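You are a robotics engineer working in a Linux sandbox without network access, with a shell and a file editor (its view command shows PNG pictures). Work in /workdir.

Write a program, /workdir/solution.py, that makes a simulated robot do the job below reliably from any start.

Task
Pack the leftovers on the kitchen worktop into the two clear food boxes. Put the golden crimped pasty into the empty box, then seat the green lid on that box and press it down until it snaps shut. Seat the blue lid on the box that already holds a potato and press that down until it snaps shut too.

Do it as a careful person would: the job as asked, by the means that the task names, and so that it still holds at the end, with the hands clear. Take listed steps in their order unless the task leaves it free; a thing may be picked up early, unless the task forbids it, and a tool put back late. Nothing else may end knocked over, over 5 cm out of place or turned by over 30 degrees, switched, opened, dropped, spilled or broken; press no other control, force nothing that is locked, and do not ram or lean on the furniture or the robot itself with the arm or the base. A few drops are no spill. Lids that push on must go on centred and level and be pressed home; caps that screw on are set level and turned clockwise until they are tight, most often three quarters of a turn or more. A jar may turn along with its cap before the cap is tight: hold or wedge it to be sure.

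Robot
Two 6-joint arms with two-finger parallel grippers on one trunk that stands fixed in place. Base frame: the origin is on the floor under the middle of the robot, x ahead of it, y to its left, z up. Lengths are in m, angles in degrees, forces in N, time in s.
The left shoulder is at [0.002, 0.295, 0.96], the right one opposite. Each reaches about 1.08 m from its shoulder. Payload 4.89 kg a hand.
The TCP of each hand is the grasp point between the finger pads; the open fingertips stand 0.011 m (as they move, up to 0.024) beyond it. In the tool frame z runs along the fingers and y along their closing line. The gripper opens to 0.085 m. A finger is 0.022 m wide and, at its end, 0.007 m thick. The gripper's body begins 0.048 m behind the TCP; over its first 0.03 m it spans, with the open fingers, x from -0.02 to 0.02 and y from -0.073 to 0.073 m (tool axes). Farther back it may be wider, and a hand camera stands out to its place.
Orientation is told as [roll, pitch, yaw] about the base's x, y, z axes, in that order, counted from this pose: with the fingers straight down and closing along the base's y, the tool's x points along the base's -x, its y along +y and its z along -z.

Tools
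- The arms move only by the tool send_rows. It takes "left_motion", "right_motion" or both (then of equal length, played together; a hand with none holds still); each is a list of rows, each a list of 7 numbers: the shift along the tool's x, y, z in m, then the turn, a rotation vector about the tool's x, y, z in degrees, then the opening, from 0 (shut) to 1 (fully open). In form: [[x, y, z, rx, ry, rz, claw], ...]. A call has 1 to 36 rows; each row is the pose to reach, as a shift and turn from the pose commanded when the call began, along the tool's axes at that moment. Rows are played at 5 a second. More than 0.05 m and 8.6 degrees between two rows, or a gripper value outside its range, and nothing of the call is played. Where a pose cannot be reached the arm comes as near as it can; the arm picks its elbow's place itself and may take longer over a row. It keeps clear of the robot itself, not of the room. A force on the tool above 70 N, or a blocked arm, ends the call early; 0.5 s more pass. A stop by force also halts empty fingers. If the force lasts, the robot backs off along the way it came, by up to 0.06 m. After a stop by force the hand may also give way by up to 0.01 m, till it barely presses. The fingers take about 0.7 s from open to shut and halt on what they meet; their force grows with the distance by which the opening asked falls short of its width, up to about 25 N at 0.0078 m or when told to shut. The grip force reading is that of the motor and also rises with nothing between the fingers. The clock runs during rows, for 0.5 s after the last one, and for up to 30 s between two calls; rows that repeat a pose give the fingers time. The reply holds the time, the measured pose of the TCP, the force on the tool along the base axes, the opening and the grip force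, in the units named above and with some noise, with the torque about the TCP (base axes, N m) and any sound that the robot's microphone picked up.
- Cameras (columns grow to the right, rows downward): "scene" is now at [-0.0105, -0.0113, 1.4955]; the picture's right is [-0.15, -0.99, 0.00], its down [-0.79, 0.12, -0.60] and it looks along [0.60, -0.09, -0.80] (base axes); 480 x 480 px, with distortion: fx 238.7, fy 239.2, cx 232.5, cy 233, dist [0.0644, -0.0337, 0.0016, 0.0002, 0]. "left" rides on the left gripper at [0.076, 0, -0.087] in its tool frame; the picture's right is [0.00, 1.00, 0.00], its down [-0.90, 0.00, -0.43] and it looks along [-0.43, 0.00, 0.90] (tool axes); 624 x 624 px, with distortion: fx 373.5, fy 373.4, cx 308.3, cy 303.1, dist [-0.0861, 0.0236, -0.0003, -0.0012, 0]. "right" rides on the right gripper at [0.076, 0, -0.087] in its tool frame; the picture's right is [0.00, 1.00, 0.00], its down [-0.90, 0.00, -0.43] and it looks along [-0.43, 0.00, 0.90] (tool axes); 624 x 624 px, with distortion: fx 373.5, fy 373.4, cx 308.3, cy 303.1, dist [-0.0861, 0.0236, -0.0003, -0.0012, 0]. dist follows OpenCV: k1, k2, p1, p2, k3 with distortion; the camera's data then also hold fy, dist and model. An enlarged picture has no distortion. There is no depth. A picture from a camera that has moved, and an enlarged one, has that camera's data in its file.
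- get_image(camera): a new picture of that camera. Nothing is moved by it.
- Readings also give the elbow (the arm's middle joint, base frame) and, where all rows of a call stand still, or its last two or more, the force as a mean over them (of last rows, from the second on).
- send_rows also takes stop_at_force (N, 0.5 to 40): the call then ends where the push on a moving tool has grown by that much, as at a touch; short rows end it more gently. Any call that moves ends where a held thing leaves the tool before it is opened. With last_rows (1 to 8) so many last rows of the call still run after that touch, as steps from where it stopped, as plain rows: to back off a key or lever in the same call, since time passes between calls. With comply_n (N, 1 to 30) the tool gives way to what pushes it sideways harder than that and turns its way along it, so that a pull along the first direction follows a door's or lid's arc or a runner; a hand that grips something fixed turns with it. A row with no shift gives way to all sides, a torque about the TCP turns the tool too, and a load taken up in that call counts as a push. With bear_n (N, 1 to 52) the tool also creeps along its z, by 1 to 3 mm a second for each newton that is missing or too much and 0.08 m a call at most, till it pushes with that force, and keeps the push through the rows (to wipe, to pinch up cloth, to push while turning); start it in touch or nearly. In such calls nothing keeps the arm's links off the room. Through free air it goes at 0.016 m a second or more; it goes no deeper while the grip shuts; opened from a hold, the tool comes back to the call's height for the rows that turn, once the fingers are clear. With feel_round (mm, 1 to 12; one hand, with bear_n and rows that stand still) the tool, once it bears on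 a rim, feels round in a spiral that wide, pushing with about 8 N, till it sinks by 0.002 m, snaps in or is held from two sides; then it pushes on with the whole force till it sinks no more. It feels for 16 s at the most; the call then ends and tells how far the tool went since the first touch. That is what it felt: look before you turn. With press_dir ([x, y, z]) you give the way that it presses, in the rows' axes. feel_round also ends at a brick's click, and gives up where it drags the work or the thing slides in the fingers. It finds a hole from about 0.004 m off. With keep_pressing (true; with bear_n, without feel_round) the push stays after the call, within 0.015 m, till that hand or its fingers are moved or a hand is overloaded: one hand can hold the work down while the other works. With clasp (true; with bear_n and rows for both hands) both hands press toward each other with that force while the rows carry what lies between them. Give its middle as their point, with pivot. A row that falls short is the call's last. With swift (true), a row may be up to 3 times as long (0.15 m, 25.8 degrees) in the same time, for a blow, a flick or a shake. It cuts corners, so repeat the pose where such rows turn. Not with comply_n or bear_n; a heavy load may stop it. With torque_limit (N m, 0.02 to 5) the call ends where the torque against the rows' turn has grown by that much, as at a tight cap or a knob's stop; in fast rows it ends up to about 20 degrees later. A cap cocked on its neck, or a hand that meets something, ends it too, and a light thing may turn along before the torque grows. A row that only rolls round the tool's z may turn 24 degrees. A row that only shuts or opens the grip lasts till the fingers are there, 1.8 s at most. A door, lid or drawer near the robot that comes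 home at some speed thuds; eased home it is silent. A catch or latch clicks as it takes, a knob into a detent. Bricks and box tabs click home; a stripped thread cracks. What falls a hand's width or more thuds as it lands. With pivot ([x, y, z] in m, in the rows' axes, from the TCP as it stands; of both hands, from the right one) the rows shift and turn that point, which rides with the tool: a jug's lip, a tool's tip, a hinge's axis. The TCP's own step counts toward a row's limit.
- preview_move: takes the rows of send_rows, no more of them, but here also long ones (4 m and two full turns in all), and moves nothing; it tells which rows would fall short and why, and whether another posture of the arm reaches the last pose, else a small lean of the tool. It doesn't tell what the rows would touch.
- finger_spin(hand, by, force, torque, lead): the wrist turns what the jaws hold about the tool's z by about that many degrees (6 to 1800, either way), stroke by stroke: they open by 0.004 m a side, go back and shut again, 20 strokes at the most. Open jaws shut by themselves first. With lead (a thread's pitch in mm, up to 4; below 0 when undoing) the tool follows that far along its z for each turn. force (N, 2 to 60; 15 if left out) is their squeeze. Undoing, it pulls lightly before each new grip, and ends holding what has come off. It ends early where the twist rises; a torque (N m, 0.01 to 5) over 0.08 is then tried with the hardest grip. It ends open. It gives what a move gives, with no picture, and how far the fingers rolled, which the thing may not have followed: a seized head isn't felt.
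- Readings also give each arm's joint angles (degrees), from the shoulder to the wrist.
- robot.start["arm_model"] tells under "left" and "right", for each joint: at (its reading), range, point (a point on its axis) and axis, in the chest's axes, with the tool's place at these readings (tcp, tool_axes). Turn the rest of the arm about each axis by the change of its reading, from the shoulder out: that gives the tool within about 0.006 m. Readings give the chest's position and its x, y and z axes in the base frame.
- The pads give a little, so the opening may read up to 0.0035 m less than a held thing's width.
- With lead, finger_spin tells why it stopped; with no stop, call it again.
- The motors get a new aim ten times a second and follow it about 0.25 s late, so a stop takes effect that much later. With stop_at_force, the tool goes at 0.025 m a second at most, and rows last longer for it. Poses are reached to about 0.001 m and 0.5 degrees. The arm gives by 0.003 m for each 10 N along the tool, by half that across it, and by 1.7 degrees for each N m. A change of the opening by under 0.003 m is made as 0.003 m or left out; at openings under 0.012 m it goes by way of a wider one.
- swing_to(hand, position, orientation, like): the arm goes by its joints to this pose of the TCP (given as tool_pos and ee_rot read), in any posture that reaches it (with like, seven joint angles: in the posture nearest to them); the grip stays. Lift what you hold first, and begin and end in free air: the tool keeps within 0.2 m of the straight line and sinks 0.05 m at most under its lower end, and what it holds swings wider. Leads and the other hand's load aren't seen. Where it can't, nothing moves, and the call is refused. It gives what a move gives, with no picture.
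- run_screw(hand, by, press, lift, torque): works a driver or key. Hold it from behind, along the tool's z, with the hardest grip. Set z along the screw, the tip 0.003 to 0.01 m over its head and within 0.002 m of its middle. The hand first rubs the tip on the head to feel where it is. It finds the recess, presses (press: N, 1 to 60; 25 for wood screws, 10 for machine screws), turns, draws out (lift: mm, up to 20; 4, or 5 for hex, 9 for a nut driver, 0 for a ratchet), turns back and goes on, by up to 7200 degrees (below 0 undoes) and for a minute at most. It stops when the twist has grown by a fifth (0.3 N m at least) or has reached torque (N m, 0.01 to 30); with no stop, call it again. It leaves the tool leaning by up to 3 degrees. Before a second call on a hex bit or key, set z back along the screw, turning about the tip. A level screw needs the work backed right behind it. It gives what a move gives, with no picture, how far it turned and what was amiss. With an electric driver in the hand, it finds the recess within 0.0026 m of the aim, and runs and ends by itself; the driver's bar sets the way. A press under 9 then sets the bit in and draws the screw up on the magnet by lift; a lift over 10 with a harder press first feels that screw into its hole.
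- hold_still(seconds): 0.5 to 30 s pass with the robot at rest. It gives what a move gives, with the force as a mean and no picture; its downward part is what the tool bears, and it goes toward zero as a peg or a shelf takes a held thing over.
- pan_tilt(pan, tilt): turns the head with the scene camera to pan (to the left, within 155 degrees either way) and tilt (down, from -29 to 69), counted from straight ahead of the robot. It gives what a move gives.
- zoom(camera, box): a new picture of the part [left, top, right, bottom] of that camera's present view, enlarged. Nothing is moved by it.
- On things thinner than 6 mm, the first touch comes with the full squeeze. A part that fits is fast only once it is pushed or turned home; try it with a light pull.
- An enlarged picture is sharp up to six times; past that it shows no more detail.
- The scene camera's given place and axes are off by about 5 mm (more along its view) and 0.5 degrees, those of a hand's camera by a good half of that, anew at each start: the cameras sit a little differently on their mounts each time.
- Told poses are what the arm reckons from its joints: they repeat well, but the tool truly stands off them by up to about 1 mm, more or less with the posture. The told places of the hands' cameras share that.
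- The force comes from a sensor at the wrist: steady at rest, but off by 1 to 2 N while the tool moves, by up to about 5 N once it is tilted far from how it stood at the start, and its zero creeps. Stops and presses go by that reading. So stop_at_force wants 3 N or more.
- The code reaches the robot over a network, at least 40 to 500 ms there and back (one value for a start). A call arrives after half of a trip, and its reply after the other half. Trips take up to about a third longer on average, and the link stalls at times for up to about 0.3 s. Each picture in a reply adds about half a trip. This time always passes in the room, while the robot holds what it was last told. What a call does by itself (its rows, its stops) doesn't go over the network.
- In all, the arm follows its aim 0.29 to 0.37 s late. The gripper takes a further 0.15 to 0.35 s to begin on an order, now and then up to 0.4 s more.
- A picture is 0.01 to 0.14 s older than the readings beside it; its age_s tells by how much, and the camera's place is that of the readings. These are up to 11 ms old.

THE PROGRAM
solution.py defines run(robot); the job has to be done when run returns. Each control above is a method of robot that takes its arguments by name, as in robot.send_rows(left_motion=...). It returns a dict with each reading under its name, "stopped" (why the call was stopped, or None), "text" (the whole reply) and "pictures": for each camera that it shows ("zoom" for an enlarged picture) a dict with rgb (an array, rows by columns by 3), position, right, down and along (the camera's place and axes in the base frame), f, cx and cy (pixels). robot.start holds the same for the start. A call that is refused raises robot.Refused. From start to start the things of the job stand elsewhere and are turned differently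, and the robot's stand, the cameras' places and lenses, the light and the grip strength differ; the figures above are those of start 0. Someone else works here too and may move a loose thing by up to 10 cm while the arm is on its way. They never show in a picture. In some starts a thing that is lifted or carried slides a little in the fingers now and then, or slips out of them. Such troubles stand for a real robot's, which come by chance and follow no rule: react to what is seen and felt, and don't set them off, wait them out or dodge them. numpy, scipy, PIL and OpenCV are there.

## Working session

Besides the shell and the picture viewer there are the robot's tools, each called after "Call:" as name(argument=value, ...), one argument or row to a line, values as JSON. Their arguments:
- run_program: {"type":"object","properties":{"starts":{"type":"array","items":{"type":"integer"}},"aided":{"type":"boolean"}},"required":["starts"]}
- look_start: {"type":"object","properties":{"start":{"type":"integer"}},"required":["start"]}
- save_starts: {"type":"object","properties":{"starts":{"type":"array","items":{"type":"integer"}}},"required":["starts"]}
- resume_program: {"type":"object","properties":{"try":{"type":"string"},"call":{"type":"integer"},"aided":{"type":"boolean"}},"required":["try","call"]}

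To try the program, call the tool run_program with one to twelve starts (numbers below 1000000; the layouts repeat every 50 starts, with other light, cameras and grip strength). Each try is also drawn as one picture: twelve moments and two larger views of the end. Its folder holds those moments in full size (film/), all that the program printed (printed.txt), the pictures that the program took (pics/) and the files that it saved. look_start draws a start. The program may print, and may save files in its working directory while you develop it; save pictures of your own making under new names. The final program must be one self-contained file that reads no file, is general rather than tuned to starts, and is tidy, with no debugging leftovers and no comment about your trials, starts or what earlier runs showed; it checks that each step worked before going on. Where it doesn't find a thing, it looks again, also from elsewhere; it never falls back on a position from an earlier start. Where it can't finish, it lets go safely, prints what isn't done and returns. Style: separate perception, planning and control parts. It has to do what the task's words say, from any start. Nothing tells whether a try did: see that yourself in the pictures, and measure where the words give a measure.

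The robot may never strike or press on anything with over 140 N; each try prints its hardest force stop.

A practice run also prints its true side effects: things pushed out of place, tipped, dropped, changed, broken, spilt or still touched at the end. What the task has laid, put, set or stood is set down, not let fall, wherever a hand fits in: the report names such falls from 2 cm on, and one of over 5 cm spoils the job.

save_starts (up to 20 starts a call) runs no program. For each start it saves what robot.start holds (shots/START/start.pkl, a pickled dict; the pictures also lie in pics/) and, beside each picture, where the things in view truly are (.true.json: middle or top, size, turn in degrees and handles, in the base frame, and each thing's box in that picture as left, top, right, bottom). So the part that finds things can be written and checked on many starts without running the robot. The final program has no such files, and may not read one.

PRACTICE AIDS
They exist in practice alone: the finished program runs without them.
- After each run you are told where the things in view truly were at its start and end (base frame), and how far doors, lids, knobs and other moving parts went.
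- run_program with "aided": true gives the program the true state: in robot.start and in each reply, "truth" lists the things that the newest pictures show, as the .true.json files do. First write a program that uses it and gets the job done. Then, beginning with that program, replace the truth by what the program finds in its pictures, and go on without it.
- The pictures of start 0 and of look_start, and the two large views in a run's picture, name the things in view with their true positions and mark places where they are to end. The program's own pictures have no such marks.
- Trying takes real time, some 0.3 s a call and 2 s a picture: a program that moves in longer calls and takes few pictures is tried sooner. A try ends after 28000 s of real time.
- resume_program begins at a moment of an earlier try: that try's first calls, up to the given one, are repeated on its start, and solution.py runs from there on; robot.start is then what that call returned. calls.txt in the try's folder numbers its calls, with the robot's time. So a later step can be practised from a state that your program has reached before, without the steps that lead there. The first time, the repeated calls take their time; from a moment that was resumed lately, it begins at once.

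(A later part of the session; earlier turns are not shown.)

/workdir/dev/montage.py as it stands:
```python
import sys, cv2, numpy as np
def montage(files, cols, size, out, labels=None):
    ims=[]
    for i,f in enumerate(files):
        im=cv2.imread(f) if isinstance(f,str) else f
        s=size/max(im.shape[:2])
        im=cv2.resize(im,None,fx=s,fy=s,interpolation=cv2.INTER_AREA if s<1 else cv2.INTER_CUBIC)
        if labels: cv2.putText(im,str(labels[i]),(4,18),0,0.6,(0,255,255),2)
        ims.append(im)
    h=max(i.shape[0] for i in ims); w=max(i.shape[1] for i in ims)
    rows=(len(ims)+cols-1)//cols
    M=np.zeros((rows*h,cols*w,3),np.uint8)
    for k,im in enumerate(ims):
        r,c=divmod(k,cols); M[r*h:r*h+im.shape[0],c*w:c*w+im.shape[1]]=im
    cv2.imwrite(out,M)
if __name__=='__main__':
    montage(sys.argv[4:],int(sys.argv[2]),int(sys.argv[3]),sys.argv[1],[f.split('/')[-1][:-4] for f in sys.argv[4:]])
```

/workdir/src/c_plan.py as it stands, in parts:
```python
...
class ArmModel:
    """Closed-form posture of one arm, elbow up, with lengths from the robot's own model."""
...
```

Call:
run_program(
  starts=[4,13,21,19],
  aided=true,
)

```text
start 4: the program crashed; ended at 31 s after 17 calls; force stops 0; side effects: none; picture: runs/018_start4/film.png
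truly, at the start (base frame, m): pasty middle [0.919, -0.053, 0.947], turned 17.0 degrees; food box middle [0.734, 0.015, 0.96], turned 162.0 degrees; food box middle [0.502, 0.104, 0.96], turned -93.0 degrees; lid middle [0.475, -0.235, 0.948], turned -93.0 degrees; baking potato middle [0.502, 0.104, 0.959], turned -93.0 degrees; saucepan lid middle [0.662, -0.444, 1.045], turned -153.0 degrees; lid middle [0.521, 0.273, 0.948], turned -93.0 degrees; saucepan middle [0.588, -0.481, 0.979], turned -153.0 degrees
truly, at the end (base frame, m): pasty middle [0.919, -0.053, 0.947], turned 17.0 degrees; food box middle [0.734, 0.015, 0.96], turned 162.0 degrees; food box middle [0.502, 0.104, 0.96], turned -93.0 degrees; dial middle [0.881, 0.255, 0.978], turned to 0.0 degrees (shut 0.0, open 355.0); kitchen timer middle [0.881, 0.255, 0.947], turned -93.0 degrees; top north units drawer middle [0.664, 0.092, 0.805], slid to 0.0 (shut 0.0, open 0.475); saucepan lid middle [0.662, -0.444, 1.045], turned -153.0 degrees
truly, parts that move: third cooker-side wall cupboard cupboard door turns from 0 (shut) to 94 (open) degrees: 0 at the start, 0 to 0 on the way, 0 at the end; top north units drawer slides from 0 (shut) to 475 (open) mm: 0 at the start, 0 to 0 on the way, 0 at the end; dial turns from 0 (shut) to 355 (open) degrees: 0 at the start, 0 to 0 on the way, 0 at the end; second north units drawer slides from 0 (shut) to 475 (open) mm: 0 at the start, 0 to 0 on the way, 0 at the end
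  [17] right hand out of reach, approached as far as the arm can row 12 (row 12: joint 3 at its end (1 is at the shoulder); short by 0.005 m and 1.0 degrees)
Traceback (most recent call last):
  File "solution.py", line 364, in run
    a.travel(viewpoint(a.model,p)); robot.tag=k; robot.get_image(camera=side)
    ~~~~~~~~^^^^^^^^^^^^^^^^^^^^^^
  File "solution.py", line 285, in travel
    self.move(*over, goal, step=step, pivot=pivot)
    ~~~~~~~~~^^^^^^^^^^^^^^^^^^^^^^^^^^^^^^^^^^^^^
  File "solution.py", line 279, in move
    raise Setback(stopped)
<run_path>.Setback: a pose was out of reach

start 13: the program crashed; ended at 14 s after 7 calls; force stops 0; side effects: none; picture: runs/018_start13/film.png
truly, at the start (base frame, m): pasty middle [1.017, -0.273, 0.947], turned -102.0 degrees; food box middle [0.874, -0.082, 0.96], turned -132.0 degrees; food box middle [0.943, 0.098, 0.96], turned -132.0 degrees; cooker front left knob middle [0.263, -0.543, 0.857], turned to 180.0 degrees (shut 180.0, open 0.0); cooker back left knob middle [0.194, -0.62, 0.857], turned to 180.0 degrees (shut 180.0, open 0.0)
truly, at the end (base frame, m): pasty middle [1.017, -0.273, 0.947], turned -102.0 degrees; food box middle [0.874, -0.082, 0.96], turned -132.0 degrees; food box middle [0.943, 0.098, 0.96], turned -132.0 degrees; lid middle [0.708, -0.148, 0.948], turned -132.0 degrees; baking potato middle [0.943, 0.098, 0.959], turned -132.0 degrees; top north units drawer middle [1.06, -0.012, 0.805], slid to 0.0 (shut 0.0, open 0.475); saucepan lid middle [0.722, -0.427, 1.045], turned 168.0 degrees; saucepan middle [0.64, -0.41, 0.979], turned 168.0 degrees; lid middle [1.064, 0.218, 0.948], turned -132.0 degrees
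truly, parts that move: cooker front left knob turns from 180 (shut) to 0 (open) degrees: 180 at the start, 180 to 180 on the way, 180 at the end; cooker back left knob turns from 180 (shut) to 0 (open) degrees: 180 at the start, 180 to 180 on the way, 180 at the end; top north units drawer slides from 0 (shut) to 475 (open) mm: 0 at the start, 0 to 0 on the way, 0 at the end
  [7] right hand out of reach, approached as far as the arm can row 24 (row 24: joint 3 at its end (1 is at the shoulder); short by 0.03 m and 4.0 degrees)
Traceback (most recent call last):
  File "solution.py", line 362, in run
    a.travel(v); robot.get_image(camera=side)
    ~~~~~~~~^^^
  File "solution.py", line 285, in travel
    self.move(*over, goal, step=step, pivot=pivot)
    ~~~~~~~~~^^^^^^^^^^^^^^^^^^^^^^^^^^^^^^^^^^^^^
  File "solution.py", line 279, in move
    raise Setback(stopped)
<run_path>.Setback: a pose was out of reach

start 21: the program crashed; ended at 66 s after 32 calls; force stops 0; side effects: none; picture: runs/018_start21/film.png
truly, at the start (base frame, m): pasty middle [0.883, 0.036, 0.947], turned -75.0 degrees; food box middle [0.656, 0.198, 0.96], turned -32.0 degrees; food box middle [0.466, 0.159, 0.96], turned -85.0 degrees; lid middle [0.46, 0.329, 0.948], turned -85.0 degrees; pressure cooker lid catch middle [0.607, 0.654, 1.181], slid to 0.0 (shut 0.0, open 0.02); baking potato middle [0.466, 0.159, 0.959], turned -85.0 degrees; saucepan lid middle [0.7, -0.361, 1.045], turned -145.0 degrees; baking potato middle [0.635, 0.395, 0.954], turned -85.0 degrees; saucepan middle [0.631, -0.408, 0.979], turned -145.0 degrees; cooker front left knob middle [0.472, -0.775, 0.857], turned to 180.0 degrees (shut 180.0, open 0.0); pressure cooker stop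 button middle [0.634, 0.64, 0.995], slid to -0.0 (shut 0.0, open 0.003)
truly, at the end (base frame, m): pasty middle [0.883, 0.036, 0.947], turned -75.0 degrees; food box middle [0.704, 0.116, 0.96], turned -32.0 degrees; food box middle [0.466, 0.159, 0.96], turned -85.0 degrees; dial middle [0.819, 0.361, 0.978], turned to 0.0 degrees (shut 0.0, open 355.0); kitchen timer middle [0.819, 0.361, 0.947], turned -85.0 degrees; top north units drawer middle [0.627, 0.17, 0.805], slid to 0.0 (shut 0.0, open 0.475); baking potato middle [0.466, 0.159, 0.959], turned -85.0 degrees; baking potato middle [0.635, 0.395, 0.954], turned -85.0 degrees; lid middle [0.486, -0.18, 0.948], turned -85.0 degrees; saucepan lid middle [0.7, -0.361, 1.045], turned -145.0 degrees; third cooker-side wall cupboard cupboard door middle [0.74, -0.175, 1.678], turned to 0.0 degrees (shut 0.0, open 94.0)
truly, parts that move: pressure cooker lid catch slides from 0 (shut) to 20 (open) mm: 0 at the start, 0 to 0 on the way, 0 at the end; cooker front left knob turns from 180 (shut) to 0 (open) degrees: 180 at the start, 180 to 180 on the way, 180 at the end; pressure cooker stop button slides from 0 (shut) to 3 (open) mm: -0 at the start, -0 to -0 on the way, -0 at the end; second cooker-side wall cupboard cupboard door turns from 0 (shut) to 94 (open) degrees: 0 at the start, 0 to 0 on the way, 0 at the end; third cooker-side wall cupboard cupboard door turns from 0 (shut) to 94 (open) degrees: 0 at the start, 0 to 0 on the way, 0 at the end; top north units drawer slides from 0 (shut) to 475 (open) mm: 0 at the start, 0 to 0 on the way, 0 at the end; dial turns from 0 (shut) to 355 (open) degrees: 0 at the start, 0 to 0 on the way, 0 at the end; second north units drawer slides from 0 (shut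) to 475 (open) mm: 0 at the start, 0 to 0 on the way, 0 at the end
  [32] left hand out of reach, approached as far as the arm can row 27 (row 27: joint 3 at its end (1 is at the shoulder); short by 0.009 m and 6.0 degrees)
Traceback (most recent call last):
  File "solution.py", line 364, in run
    a.travel(viewpoint(a.model,p)); robot.tag=k; robot.get_image(camera=side)
    ~~~~~~~~^^^^^^^^^^^^^^^^^^^^^^
  File "solution.py", line 285, in travel
    self.move(*over, goal, step=step, pivot=pivot)
    ~~~~~~~~~^^^^^^^^^^^^^^^^^^^^^^^^^^^^^^^^^^^^^
  File "solution.py", line 279, in move
    raise Setback(stopped)
<run_path>.Setback: a pose was out of reach

start 19: the program ran to its end; ended at 58 s after 34 calls; force stops 0; side effects: none; picture: runs/018_start19/film.png
truly, at the start (base frame, m): pasty middle [0.679, -0.009, 0.947], turned 80.0 degrees; food box middle [0.569, -0.041, 0.96], turned -91.0 degrees; food box middle [0.501, 0.14, 0.96], turned -91.0 degrees; lid middle [0.487, -0.2, 0.948], turned -91.0 degrees; baking potato middle [0.501, 0.14, 0.959], turned -91.0 degrees; lid middle [0.513, 0.31, 0.948], turned -91.0 degrees; saucepan lid middle [0.681, -0.401, 1.045], turned -151.0 degrees; saucepan middle [0.609, -0.442, 0.979], turned -151.0 degrees; baking potato middle [0.694, 0.357, 0.954], turned -91.0 degrees
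truly, at the end (base frame, m): pasty middle [0.679, -0.009, 0.947], turned 80.0 degrees; food box middle [0.567, -0.071, 0.96], turned -91.0 degrees; food box middle [0.501, 0.14, 0.96], turned -91.0 degrees; third cooker-side wall cupboard cupboard door middle [0.74, -0.22, 1.678], turned to 0.0 degrees (shut 0.0, open 94.0)
truly, parts that move: third cooker-side wall cupboard cupboard door turns from 0 (shut) to 94 (open) degrees: 0 at the start, 0 to 0 on the way, 0 at the end; top north units drawer slides from 0 (shut) to 475 (open) mm: 0 at the start, 0 to 0 on the way, 0 at the end; dial turns from 0 (shut) to 355 (open) degrees: 0 at the start, 0 to 0 on the way, 0 at the end; second north units drawer slides from 0 (shut) to 475 (open) mm: 0 at the start, 0 to 0 on the way, 0 at the end; pressure cooker stop button slides from 0 (shut) to 3 (open) mm: -0 at the start, -0 to -0 on the way, -0 at the end; pressure cooker lid catch slides from 0 (shut) to 20 (open) mm: 0 at the start, 0 to 0 on the way, 0 at the end; pressure cooker start button slides from 0 (shut) to 3 (open) mm: -0 at the start, -0 to -0 on the way, -0 at the end
```

```bash
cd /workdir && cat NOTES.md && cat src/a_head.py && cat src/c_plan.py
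```

```text
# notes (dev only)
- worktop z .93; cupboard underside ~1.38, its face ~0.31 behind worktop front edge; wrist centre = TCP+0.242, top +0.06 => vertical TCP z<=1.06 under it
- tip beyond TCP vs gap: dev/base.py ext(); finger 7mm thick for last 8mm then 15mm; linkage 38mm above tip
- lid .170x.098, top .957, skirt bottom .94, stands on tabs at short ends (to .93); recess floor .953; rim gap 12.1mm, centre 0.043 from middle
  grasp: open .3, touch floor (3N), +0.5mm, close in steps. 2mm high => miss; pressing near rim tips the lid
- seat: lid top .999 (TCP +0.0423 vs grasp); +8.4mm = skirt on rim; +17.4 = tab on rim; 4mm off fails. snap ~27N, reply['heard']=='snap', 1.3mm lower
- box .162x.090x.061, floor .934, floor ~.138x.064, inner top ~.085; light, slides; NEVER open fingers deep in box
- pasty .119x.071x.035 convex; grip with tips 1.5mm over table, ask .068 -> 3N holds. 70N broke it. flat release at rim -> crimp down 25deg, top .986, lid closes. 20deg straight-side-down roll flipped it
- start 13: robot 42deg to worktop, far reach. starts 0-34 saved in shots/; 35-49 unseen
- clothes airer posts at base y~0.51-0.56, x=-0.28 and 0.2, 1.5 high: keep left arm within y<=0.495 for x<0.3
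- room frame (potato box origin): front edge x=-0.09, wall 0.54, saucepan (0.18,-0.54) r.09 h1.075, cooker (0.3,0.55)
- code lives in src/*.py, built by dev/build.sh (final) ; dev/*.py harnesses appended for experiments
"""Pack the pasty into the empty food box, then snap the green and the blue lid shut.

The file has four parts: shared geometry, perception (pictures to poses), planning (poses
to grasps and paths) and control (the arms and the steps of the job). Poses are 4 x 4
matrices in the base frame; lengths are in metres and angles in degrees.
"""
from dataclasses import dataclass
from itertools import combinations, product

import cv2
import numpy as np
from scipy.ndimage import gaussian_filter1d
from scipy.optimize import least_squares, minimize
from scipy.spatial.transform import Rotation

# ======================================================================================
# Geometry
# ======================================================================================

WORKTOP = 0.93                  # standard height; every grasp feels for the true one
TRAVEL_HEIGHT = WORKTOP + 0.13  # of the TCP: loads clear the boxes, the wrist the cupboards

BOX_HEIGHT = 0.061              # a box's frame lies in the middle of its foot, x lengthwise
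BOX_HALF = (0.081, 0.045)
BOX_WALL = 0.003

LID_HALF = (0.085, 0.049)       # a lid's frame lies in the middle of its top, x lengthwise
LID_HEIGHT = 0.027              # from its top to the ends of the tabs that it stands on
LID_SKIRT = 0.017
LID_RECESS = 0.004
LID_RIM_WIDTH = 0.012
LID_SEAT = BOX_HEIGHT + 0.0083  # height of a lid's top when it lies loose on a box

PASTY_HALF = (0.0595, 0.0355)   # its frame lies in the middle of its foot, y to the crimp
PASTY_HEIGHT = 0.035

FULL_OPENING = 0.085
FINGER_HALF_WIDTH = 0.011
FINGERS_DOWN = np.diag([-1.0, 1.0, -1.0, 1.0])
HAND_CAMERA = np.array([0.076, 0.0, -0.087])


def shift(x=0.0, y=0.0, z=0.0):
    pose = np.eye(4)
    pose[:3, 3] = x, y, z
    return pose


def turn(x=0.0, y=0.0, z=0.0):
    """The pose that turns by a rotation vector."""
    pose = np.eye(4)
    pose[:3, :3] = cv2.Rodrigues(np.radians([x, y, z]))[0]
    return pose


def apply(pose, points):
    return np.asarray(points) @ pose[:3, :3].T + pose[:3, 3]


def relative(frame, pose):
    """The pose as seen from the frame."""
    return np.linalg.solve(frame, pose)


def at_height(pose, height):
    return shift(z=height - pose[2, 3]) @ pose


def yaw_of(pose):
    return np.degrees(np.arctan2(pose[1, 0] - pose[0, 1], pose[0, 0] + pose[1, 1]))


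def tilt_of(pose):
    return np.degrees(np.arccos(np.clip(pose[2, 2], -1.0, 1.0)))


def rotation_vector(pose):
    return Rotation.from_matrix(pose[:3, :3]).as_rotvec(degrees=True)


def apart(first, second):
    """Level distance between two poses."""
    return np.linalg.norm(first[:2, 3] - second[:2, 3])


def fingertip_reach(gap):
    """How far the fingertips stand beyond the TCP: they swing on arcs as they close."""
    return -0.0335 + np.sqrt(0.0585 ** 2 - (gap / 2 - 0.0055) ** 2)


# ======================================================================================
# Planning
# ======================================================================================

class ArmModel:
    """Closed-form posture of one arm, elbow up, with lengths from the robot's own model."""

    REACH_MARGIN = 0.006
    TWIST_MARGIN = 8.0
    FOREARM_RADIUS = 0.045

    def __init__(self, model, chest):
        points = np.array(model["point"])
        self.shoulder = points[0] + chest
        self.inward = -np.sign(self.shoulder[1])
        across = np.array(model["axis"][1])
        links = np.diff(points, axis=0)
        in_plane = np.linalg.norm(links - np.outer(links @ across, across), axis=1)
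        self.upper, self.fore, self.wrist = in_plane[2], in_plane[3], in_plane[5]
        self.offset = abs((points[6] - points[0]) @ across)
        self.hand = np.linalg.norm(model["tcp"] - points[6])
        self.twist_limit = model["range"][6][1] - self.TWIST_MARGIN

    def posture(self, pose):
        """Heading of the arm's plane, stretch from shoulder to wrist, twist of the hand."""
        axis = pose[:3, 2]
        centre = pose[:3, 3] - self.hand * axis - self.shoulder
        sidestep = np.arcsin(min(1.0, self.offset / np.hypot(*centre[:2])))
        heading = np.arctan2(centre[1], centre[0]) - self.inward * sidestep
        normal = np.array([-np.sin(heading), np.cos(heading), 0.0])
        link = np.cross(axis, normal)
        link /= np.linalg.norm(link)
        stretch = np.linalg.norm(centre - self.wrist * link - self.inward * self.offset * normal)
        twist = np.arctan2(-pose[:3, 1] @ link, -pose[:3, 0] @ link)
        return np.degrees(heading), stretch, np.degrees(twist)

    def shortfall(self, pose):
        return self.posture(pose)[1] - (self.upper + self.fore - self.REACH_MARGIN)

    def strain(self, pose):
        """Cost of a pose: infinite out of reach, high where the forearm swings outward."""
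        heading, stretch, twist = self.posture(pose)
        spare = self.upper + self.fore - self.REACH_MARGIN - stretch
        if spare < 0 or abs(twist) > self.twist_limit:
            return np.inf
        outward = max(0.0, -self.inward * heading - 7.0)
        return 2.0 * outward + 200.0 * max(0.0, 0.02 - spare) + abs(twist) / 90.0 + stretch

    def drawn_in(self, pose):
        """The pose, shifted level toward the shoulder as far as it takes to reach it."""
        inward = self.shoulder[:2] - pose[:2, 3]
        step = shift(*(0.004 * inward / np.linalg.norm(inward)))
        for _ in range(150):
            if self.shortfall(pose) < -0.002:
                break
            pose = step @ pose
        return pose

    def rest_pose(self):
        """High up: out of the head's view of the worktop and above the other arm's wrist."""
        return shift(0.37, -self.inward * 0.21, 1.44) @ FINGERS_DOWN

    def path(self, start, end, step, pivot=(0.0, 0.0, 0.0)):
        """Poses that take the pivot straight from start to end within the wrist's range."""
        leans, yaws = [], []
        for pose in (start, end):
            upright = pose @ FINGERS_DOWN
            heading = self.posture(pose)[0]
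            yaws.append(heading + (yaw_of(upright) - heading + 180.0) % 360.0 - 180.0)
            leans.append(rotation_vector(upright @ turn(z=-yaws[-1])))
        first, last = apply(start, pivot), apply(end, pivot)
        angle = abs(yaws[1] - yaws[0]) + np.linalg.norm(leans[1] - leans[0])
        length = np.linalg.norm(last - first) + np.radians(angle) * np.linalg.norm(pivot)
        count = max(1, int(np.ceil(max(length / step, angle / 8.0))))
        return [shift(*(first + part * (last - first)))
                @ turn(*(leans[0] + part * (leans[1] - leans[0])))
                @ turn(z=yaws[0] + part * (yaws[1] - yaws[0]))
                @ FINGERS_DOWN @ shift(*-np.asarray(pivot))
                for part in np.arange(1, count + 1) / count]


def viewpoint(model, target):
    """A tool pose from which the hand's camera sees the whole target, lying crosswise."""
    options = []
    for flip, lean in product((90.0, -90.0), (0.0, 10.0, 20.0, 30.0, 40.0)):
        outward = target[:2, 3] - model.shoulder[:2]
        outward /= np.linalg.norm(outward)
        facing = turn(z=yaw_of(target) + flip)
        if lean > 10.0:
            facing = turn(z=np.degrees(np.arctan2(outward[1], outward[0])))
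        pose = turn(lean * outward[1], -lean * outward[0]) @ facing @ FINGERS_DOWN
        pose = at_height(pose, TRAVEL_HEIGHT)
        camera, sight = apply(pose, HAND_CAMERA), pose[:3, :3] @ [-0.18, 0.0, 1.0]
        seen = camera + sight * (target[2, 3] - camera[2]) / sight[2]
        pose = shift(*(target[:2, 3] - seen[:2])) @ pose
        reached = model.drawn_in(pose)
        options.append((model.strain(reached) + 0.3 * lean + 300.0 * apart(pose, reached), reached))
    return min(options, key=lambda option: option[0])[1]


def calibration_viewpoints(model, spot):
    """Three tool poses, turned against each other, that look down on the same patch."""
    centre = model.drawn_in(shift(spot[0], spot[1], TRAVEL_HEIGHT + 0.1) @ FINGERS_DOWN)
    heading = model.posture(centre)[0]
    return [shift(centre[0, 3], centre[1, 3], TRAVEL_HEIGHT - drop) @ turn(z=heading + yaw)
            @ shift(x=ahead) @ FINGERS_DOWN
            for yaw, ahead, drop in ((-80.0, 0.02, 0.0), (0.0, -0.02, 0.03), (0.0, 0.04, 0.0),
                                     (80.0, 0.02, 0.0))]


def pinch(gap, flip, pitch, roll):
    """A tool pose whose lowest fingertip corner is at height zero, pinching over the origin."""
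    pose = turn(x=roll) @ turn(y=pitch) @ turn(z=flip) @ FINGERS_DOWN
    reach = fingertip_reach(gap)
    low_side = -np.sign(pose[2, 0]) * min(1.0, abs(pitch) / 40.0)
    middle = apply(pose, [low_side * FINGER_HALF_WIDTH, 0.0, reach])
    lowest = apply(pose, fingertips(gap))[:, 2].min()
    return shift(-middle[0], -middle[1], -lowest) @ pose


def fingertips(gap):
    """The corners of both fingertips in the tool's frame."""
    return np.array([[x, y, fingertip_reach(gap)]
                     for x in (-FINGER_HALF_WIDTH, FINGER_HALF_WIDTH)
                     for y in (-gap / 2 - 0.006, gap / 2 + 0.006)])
```

```bash
cd /workdir && cat src/d_arm.py && cat dev/rec.py && cat dev/e2.py && cat dev/util.py && ls runs runs/018_start19 runs/018_start19/pics
```

```text
# ======================================================================================
# Control
# ======================================================================================

class Setback(Exception):
    """A step did not turn out as planned and has to be begun anew."""


class Arm:
    """Moves one hand; every call starts from the pose that was last measured."""

    TOUCH_FORCE = 3.0

    def __init__(self, robot, side):
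        self.robot, self.side = robot, side
        self.reply = robot.start
        self.model = ArmModel(robot.start["arm_model"][side], robot.start["chest position"])
        self.opening = FULL_OPENING
        self.resting = False

    def reading(self, name):
        return np.asarray(self.reply[f"{self.side}_{name}"])

    @property
    def pose(self):
        pose = shift(*self.reading("tool_pos"))
        pose[:3, :3] = Rotation.from_euler("xyz", self.reading("ee_rot"), degrees=True).as_matrix()
        return pose @ FINGERS_DOWN

    @property
    def gap(self):
        return float(self.reading("finger_gap"))

    def _send(self, steps, openings, **options):
        rows = [[*map(float, step[:3, 3]), *map(float, rotation_vector(step)),
                 float(np.clip(opening / FULL_OPENING, 0.0, 1.0))]
                for step, opening in zip(steps, openings)]
        self.reply = self.robot.send_rows(**{f"{self.side}_motion": rows}, **options)
        return self.reply["stopped"]

    def follow(self, poses, **options):
        """Play the poses; returns why the robot stopped early, or None."""
        origin = self.pose
        for first in range(0, len(poses), 36):
            part = poses[first:first + 36]
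            stopped = self._send([relative(origin, pose) for pose in part],
                                 [self.opening] * len(part), **options)
            if stopped:
                return stopped
            if "out of reach" in self.reply["text"]:
                return "a pose was out of reach"
            origin = part[-1]
        return None

    def move(self, *waypoints, step=0.04, pivot=(0.0, 0.0, 0.0)):
        """Go through free air by the waypoints and come to rest at the last."""
        poses = [self.pose]
        for waypoint in waypoints:
            poses += self.model.path(poses[-1], waypoint, step, pivot)
        stopped = self.follow(poses[1:] + poses[-1:])
        if stopped:
            raise Setback(stopped)

    def travel(self, goal, step=0.04, pivot=(0.0, 0.0, 0.0)):
        """Go up to the travel height, across, and down to the goal."""
        over = [self.model.drawn_in(at_height(pose, TRAVEL_HEIGHT)) for pose in (self.pose, goal)]
        self.resting = False
        self.move(*over, goal, step=step, pivot=pivot)

    def rest(self):
        if self.resting:
            return
        rest = self.model.rest_pose()
        if self.pose[2, 3] < TRAVEL_HEIGHT + 0.05:
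            self.travel(rest)
        else:
            self.move(rest)
        self.resting = True

    def feel(self, goal, step=0.002):
        """Creep toward the goal; True if something stopped the hand, twice at one place."""
        touched_at = None
        for _ in range(8):
            poses = self.model.path(self.pose, goal, step)
            stopped = self.follow(poses, stop_at_force=self.TOUCH_FORCE)
            if not stopped:
                return False
            if "as much as was asked" not in stopped:
                raise Setback(stopped)
            if touched_at is not None and abs(self.pose[2, 3] - touched_at) < 0.0006:
                return True
            touched_at, step = self.pose[2, 3], min(step, 0.001)
        return True

    def grip(self, *openings):
        """Drive the fingers through the openings while the arm holds still."""
        openings = openings + openings[-1:] * 2
        self.opening = openings[-1]
        self._send([np.eye(4)] * len(openings), openings)


# ---- dev harness: records pictures' meta data and truth
import json, time
class Recorder:
    def __init__(s, robot):
        s._r=robot; s.start=robot.start; s.Refused=robot.Refused; s.meta=[]; s.tag=''; s.last=robot.start; s.truth=robot.start.get('truth',[]); s.n=0
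    def __getattr__(s, name):
        f=getattr(s._r,name)
        def call(**kw):
            r=f(**kw); s.n+=1
            if 'left_tool_pos' in r: s.last=r
            if r.get('truth') and r.get('pictures'): s.truth=r['truth']
            for k in r:
                if 'leant' in k or k=='heard' or 'out of reach' in k: print('  [%d]'%s.n,k,r[k])
            if r.get('stopped') and 'as much as' not in r['stopped']: print('  [%d] STOP'%s.n,r['stopped'][:90])
            for c in r.get('pictures',{}):
                cam=kw.get('camera',c)
                s.meta.append(dict(tag=s.tag,call=s.n,cam=cam,kind=c,truth=[t for t in r.get('truth',[]) if t['name'] in('pasty','lid','food box')],
                    reading={k:v for k,v in s.last.items() if k.startswith(cam+'_')}))
                json.dump(s.meta,open('meta.json','w'))
            return r
        return call
def true_pose(t):
    z={'pasty':t['centre'][2]-0.0175,'food box':0.93,'lid':t['centre'][2]+0.0085}[t['name']]
    return shift(t['centre'][0],t['centre'][1],z)@turn(z=t['yaw'])
def run(robot):
    robot=Recorder(robot)
    arms={s:Arm(robot,s) for s in('left','right')}
    for a in arms.values(): a.rest()
    robot.pan_tilt(pan=0,tilt=42)
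    robot.tag='wide'; robot.get_image(camera='scene')
    T=robot.truth+robot.start['truth']
    robot.tag='zoom'
    robot.zoom(camera='scene',box=[70,150,250,330]); robot.zoom(camera='scene',box=[230,150,410,330])
    boxes=[true_pose(t) for t in T if t['name']=='food box'][:2]
    pasty=[true_pose(t) for t in T if t['name']=='pasty'][0]
    green=boxes[1]@shift(0.34,-0.01,0.027); blue=boxes[1]@shift(-0.17,0.01,0.027)
    for side,targets in (('right',[('lid',green)]),('left',[('lid',blue),('box',boxes[1]@shift(z=BOX_HEIGHT))])):
        a=arms[side]
        for k,p in (('box',boxes[0]@shift(z=BOX_HEIGHT)),('pasty',pasty)):
            if (p[1,3]>0)==(side=='left'): targets.append((k,p))
        spot=(green[:2,3]+blue[:2,3]+pasty[:2,3])/3
        robot.tag='calib'
        for v in calibration_viewpoints(a.model,spot):
            a.travel(v); robot.get_image(camera=side)
        for k,p in targets:
            a.travel(viewpoint(a.model,p)); robot.tag=k; robot.get_image(camera=side)
        a.rest()
import numpy as np, cv2, json, pickle, glob, os
def load_pic(path):
    p=json.load(open(path[:-4]+'.json'))
    p={k:(np.array(v) if isinstance(v,list) else v) for k,v in p.items()}
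    p['rgb']=cv2.imread(path)[:,:,::-1].copy()
    return p
def truth(s):
    T={}
    for c in ['scene','left','right']:
        for t in json.load(open(f'/workdir/shots/{s}/pics/000_{c}.true.json'))['things']:
            if 'size' in t: T[(t['name'],tuple(t['centre']))]=t
    return list(T.values())
def K(p): return np.array([[p['f'],0,p['cx']],[0,p.get('fy',p['f']),p['cy']],[0,0,1.]])
def Rc(p): return np.array([p['right'],p['down'],p['along']]).T
def rays(p,uv):
    n=cv2.undistortPoints(np.array(uv,float).reshape(-1,1,2),K(p),np.array(p.get('dist',np.zeros(5)),float)).reshape(-1,2)
    return np.c_[n,np.ones(len(n))]@Rc(p).T
def proj(p,X):
    X=(np.array(X,float).reshape(-1,3)-p['position'])@Rc(p)
    return cv2.projectPoints(X,np.zeros(3),np.zeros(3),K(p),np.array(p.get('dist',np.zeros(5)),float))[0].reshape(-1,2)
def onplane(p,uv,z):
    d=rays(p,uv); return p['position']+d*((z-p['position'][2])/d[:,2])[:,None]
def room(s):
    b=[t for t in truth(s) if t['name']=='food box'][1]
    a=np.radians(b['yaw']+90); return np.array(b['centre'][:2]),np.array([[np.cos(a),-np.sin(a)],[np.sin(a),np.cos(a)]])
def tri(ps,uvs):
    A=np.zeros((3,3)); b=np.zeros(3)
    for p,uv in zip(ps,uvs):
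        d=rays(p,[uv])[0]; d/=np.linalg.norm(d); M=np.eye(3)-np.outer(d,d); A+=M; b+=M@p['position']
    return np.linalg.solve(A,b)
runs:
003_start0
004_start0
006_start0
007_start0
008_start0
009_start0
010_start0
011_start0
012_start0
013_start0
014_start0
015_start0
016_start0
017_start0
018_start13
018_start19
018_start21
018_start4

runs/018_start19:
calls.txt
film
film.png
meta.json
pics
printed.txt
solution.py

runs/018_start19/pics:
000_left.json
000_left.png
000_right.json
000_right.png
000_scene.json
000_scene.png
005_scene.json
005_scene.png
006_zoom.json
006_zoom.png
007_zoom.json
007_zoom.png
009_right.json
009_right.png
012_right.json
012_right.png
014_right.json
014_right.png
017_right.json
017_right.png
019_right.json
019_right.png
022_right.json
022_right.png
024_right.json
024_right.png
029_left.json
029_left.png
031_left.json
031_left.png
034_left.json
034_left.png
036_left.json
036_left.png
039_left.json
039_left.png
041_left.json
041_left.png
```

```bash
cd /workdir && python3 -c "
import pickle,numpy as np
np.set_printoptions(precision=4,suppress=True)
s=pickle.load(open('shots/0/start.pkl','rb'))
print(s.keys())
for side in ('left','right'):
    m=s['arm_model'][side]
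    for k,v in m.items(): print(k,np.array(v))
"; python3 dev/montage.py view/m.png 4 420 runs/018_start19/pics/0{05,06,07,09,12,14,17,19,22,24,29,31,34,36,39,41}*.png
```

```text
dict_keys(['stopped', 'text', 't', 'left_tool_pos', 'left_ee_rot', 'left_wrist_force', 'left_moment', 'left_finger_gap', 'left_grasp_force', 'left_joint angles', 'left_elbow', 'right_tool_pos', 'right_ee_rot', 'right_wrist_force', 'right_moment', 'right_finger_gap', 'right_grasp_force', 'right_joint angles', 'right_elbow', 'chest position', 'chest axes', 'head pan, tilt', 'pictures', 'arm_model'])
at [25.02 -9.8   0.   81.53 71.87 89.96 25.1 ]
range [[-170.  170.]
 [ -95.  112.]
 [   0.    0.]
 [   2.  164.]
 [ -66.  273.]
 [-170.  170.]
 [-175.  175.]]
point [[ 0.06    0.42    0.    ]
 [ 0.0016  0.2949  0.    ]
 [ 0.0016  0.2949  0.    ]
 [-0.0085  0.4442  0.4188]
 [ 0.3288  0.2868  0.5417]
 [ 0.2751  0.1717  0.5417]
 [ 0.3659  0.1293  0.4419]]
axis [[ 0.      0.     -1.    ]
 [ 0.4229  0.9062  0.    ]
 [ 0.      0.      0.    ]
 [ 0.4229  0.9062  0.    ]
 [-0.4229 -0.9062  0.    ]
 [ 0.9062 -0.4229  0.0024]
 [-0.0018  0.0016  1.    ]]
slides [False False False False False False False]
tcp [0.3662 0.129  0.2998]
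tool_axes [[-1.     -0.0014 -0.0018]
 [-0.0014  1.     -0.0016]
 [ 0.0018 -0.0016 -1.    ]]
at [ 17.39 -16.23   0.    79.46  63.33  90.04  17.43]
range [[-170.  170.]
 [ -95.  112.]
 [   0.    0.]
 [   2.  164.]
 [ -66.  273.]
 [-170.  170.]
 [-175.  175.]]
point [[ 0.06   -0.42    0.    ]
 [ 0.0188 -0.2883  0.    ]
 [ 0.0188 -0.2883  0.    ]
 [-0.0555 -0.4488  0.4081]
 [ 0.2785 -0.3442  0.5847]
 [ 0.2406 -0.223   0.5847]
 [ 0.3362 -0.1932  0.4848]]
axis [[ 0.      0.      1.    ]
 [-0.2989  0.9543  0.    ]
 [ 0.      0.      0.    ]
 [-0.2989  0.9543  0.    ]
 [ 0.2989 -0.9543  0.    ]
 [-0.9543 -0.2989 -0.0019]
 [ 0.002  -0.0001 -1.    ]]
slides [False False False False False False False]
tcp [ 0.3365 -0.1932  0.3428]
tool_axes [[-1.      0.0007 -0.002 ]
 [ 0.0007  1.     -0.0001]
 [ 0.002  -0.0001 -1.    ]]
```

View /workdir/view/m.png

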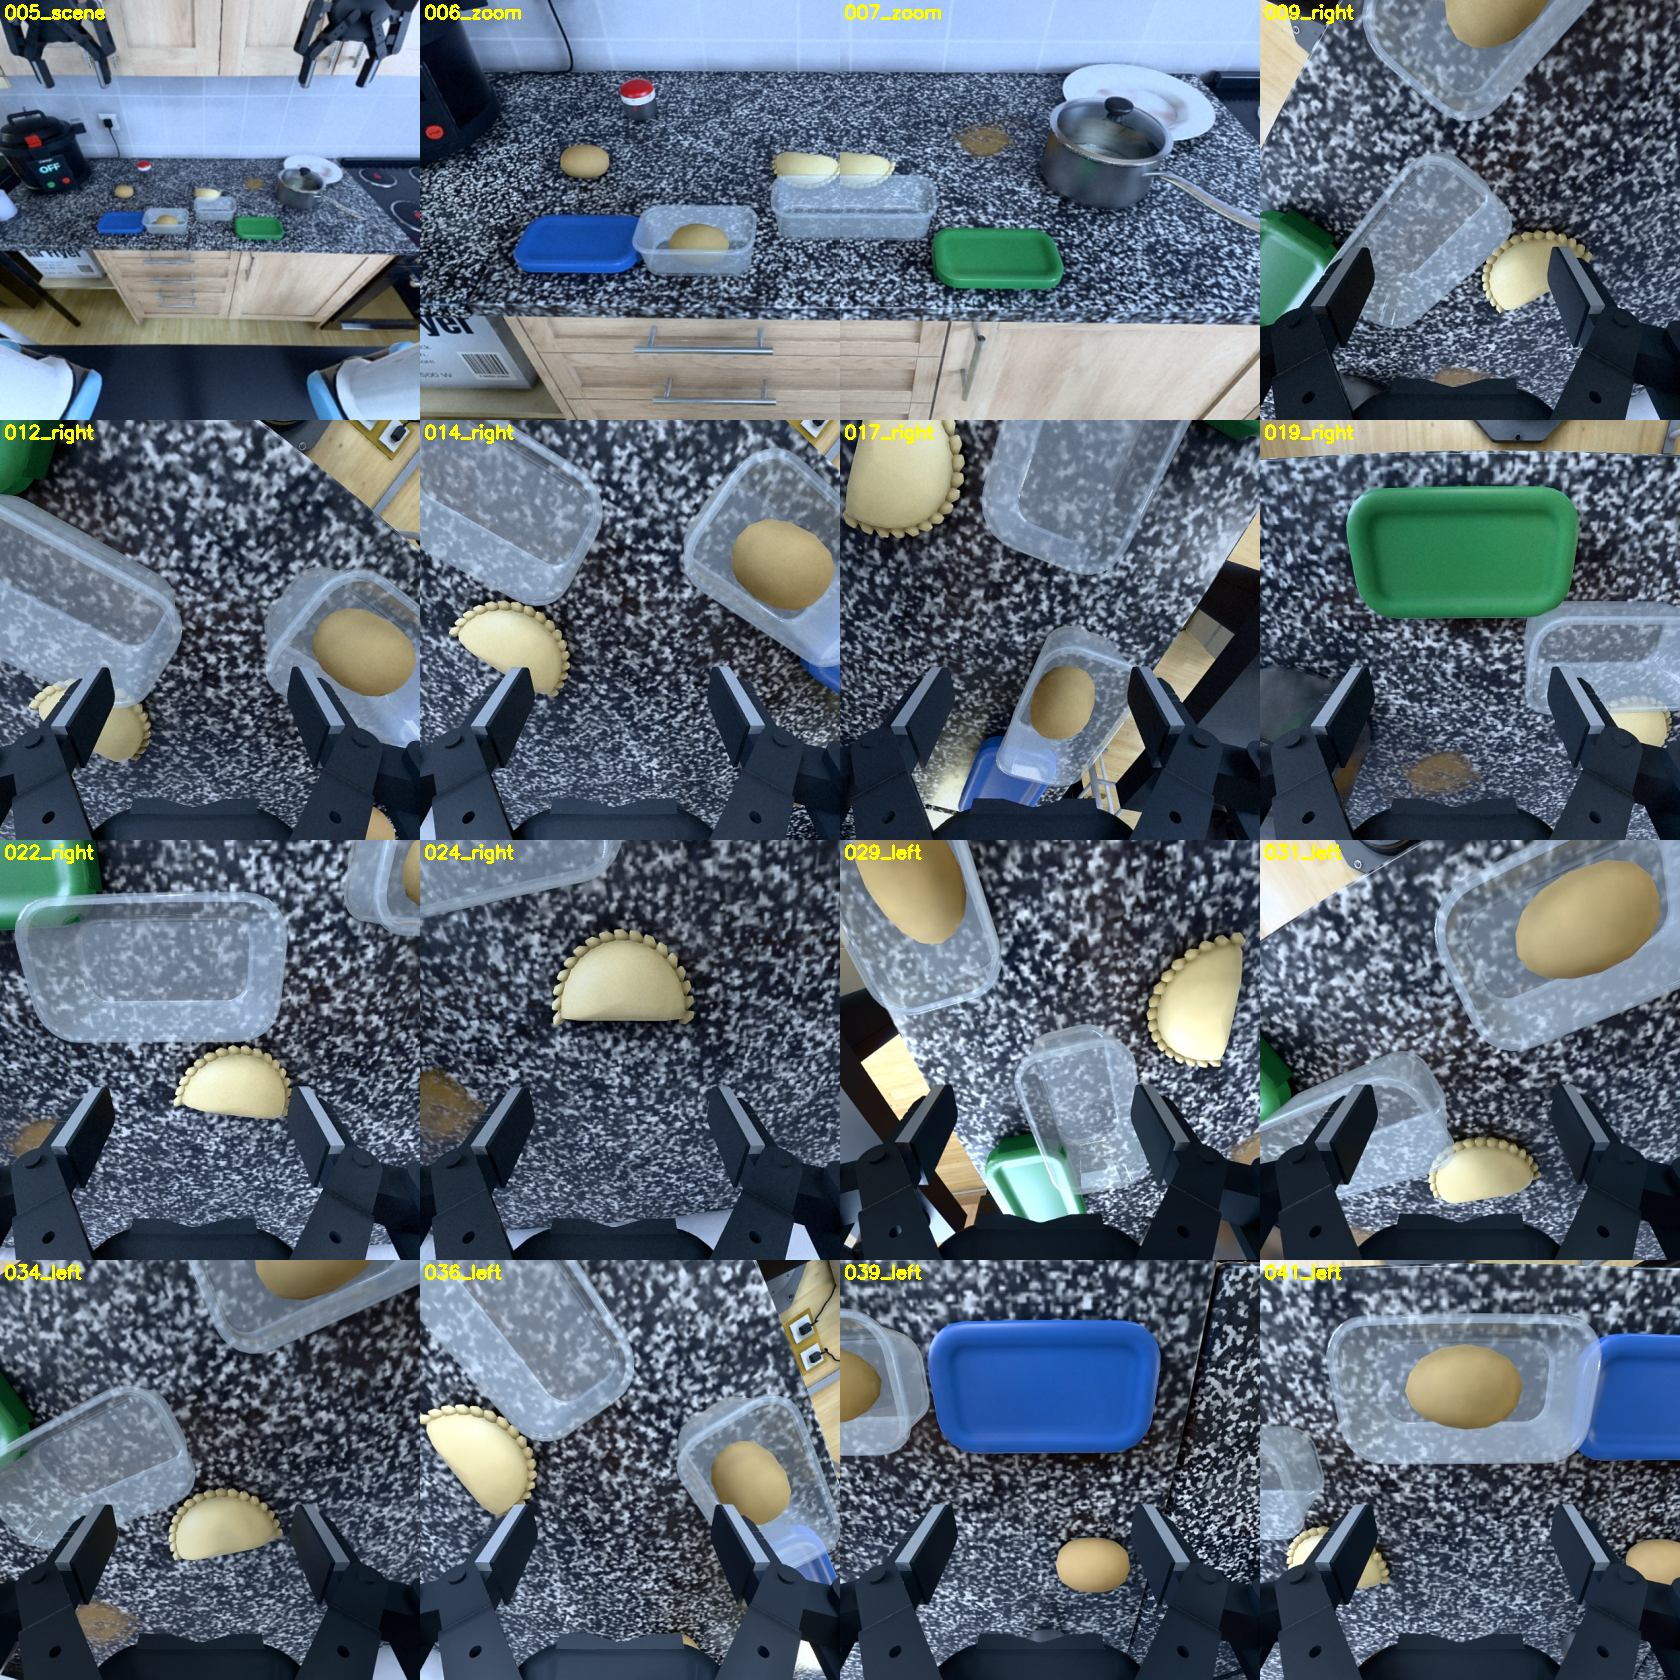

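```bash
cd /workdir && python3 - <<'E'
s=open('src/c_plan.py').read()
old=s[s.index('        across = np.array(model["axis"][1])'):s.index('        self.twist_limit')]
new='''        across, wrist_axis, hand_axis = np.array(model["axis"])[[1, 5, 6]]
        links = np.diff(points[2:5], axis=0)
        self.upper, self.fore = np.linalg.norm(np.cross(links, across), axis=1)
        self.offset = abs((points[6] - points[0]) @ across)
        self.wrist = abs((points[6] - points[4]) @ wrist_axis)
        self.hand = abs((model["tcp"] - points[5]) @ hand_axis)
'''
s=s.replace(old,new); open('src/c_plan.py','w').write(s)
E
cat src/a_head.py src/c_plan.py src/d_arm.py dev/rec.py dev/e2.py > solution.py
python3 -c "
import pickle,numpy as np
from solution import *
for n in (0,13):
  s=pickle.load(open(f'shots/{n}/start.pkl','rb'))
  for side in ('left','right'):
    print(vars(ArmModel(s['arm_model'][side],s['chest position'])))
"
```

```text
{'shoulder': array([0.06  , 0.4199, 0.9602]), 'inward': np.float64(-1.0), 'upper': np.float64(0.42500238775050675), 'fore': np.float64(0.3919911272637263), 'offset': np.float64(0.13406722999999995), 'wrist': np.float64(0.09998725000000003), 'hand': np.float64(0.24213229999999994), 'twist_limit': 167.0}
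{'shoulder': array([ 0.06  , -0.4201,  0.9602]), 'inward': np.float64(1.0), 'upper': np.float64(0.42506766640531557), 'fore': np.float64(0.3920322490201943), 'offset': np.float64(0.13387905999999997), 'wrist': np.float64(0.10000719999999998), 'hand': np.float64(0.24208882), 'twist_limit': 167.0}
{'shoulder': array([0.0599, 0.42  , 0.9599]), 'inward': np.float64(-1.0), 'upper': np.float64(0.425002731638303), 'fore': np.float64(0.3920146585310189), 'offset': np.float64(0.13402102), 'wrist': np.float64(0.09999268), 'hand': np.float64(0.24201775999999997), 'twist_limit': 167.0}
{'shoulder': array([ 0.0599, -0.42  ,  0.9599]), 'inward': np.float64(1.0), 'upper': np.float64(0.4249605896128041), 'fore': np.float64(0.392014505724794), 'offset': np.float64(0.13400349000000006), 'wrist': np.float64(0.09996152000000004), 'hand': np.float64(0.242028), 'twist_limit': 167.0}
```

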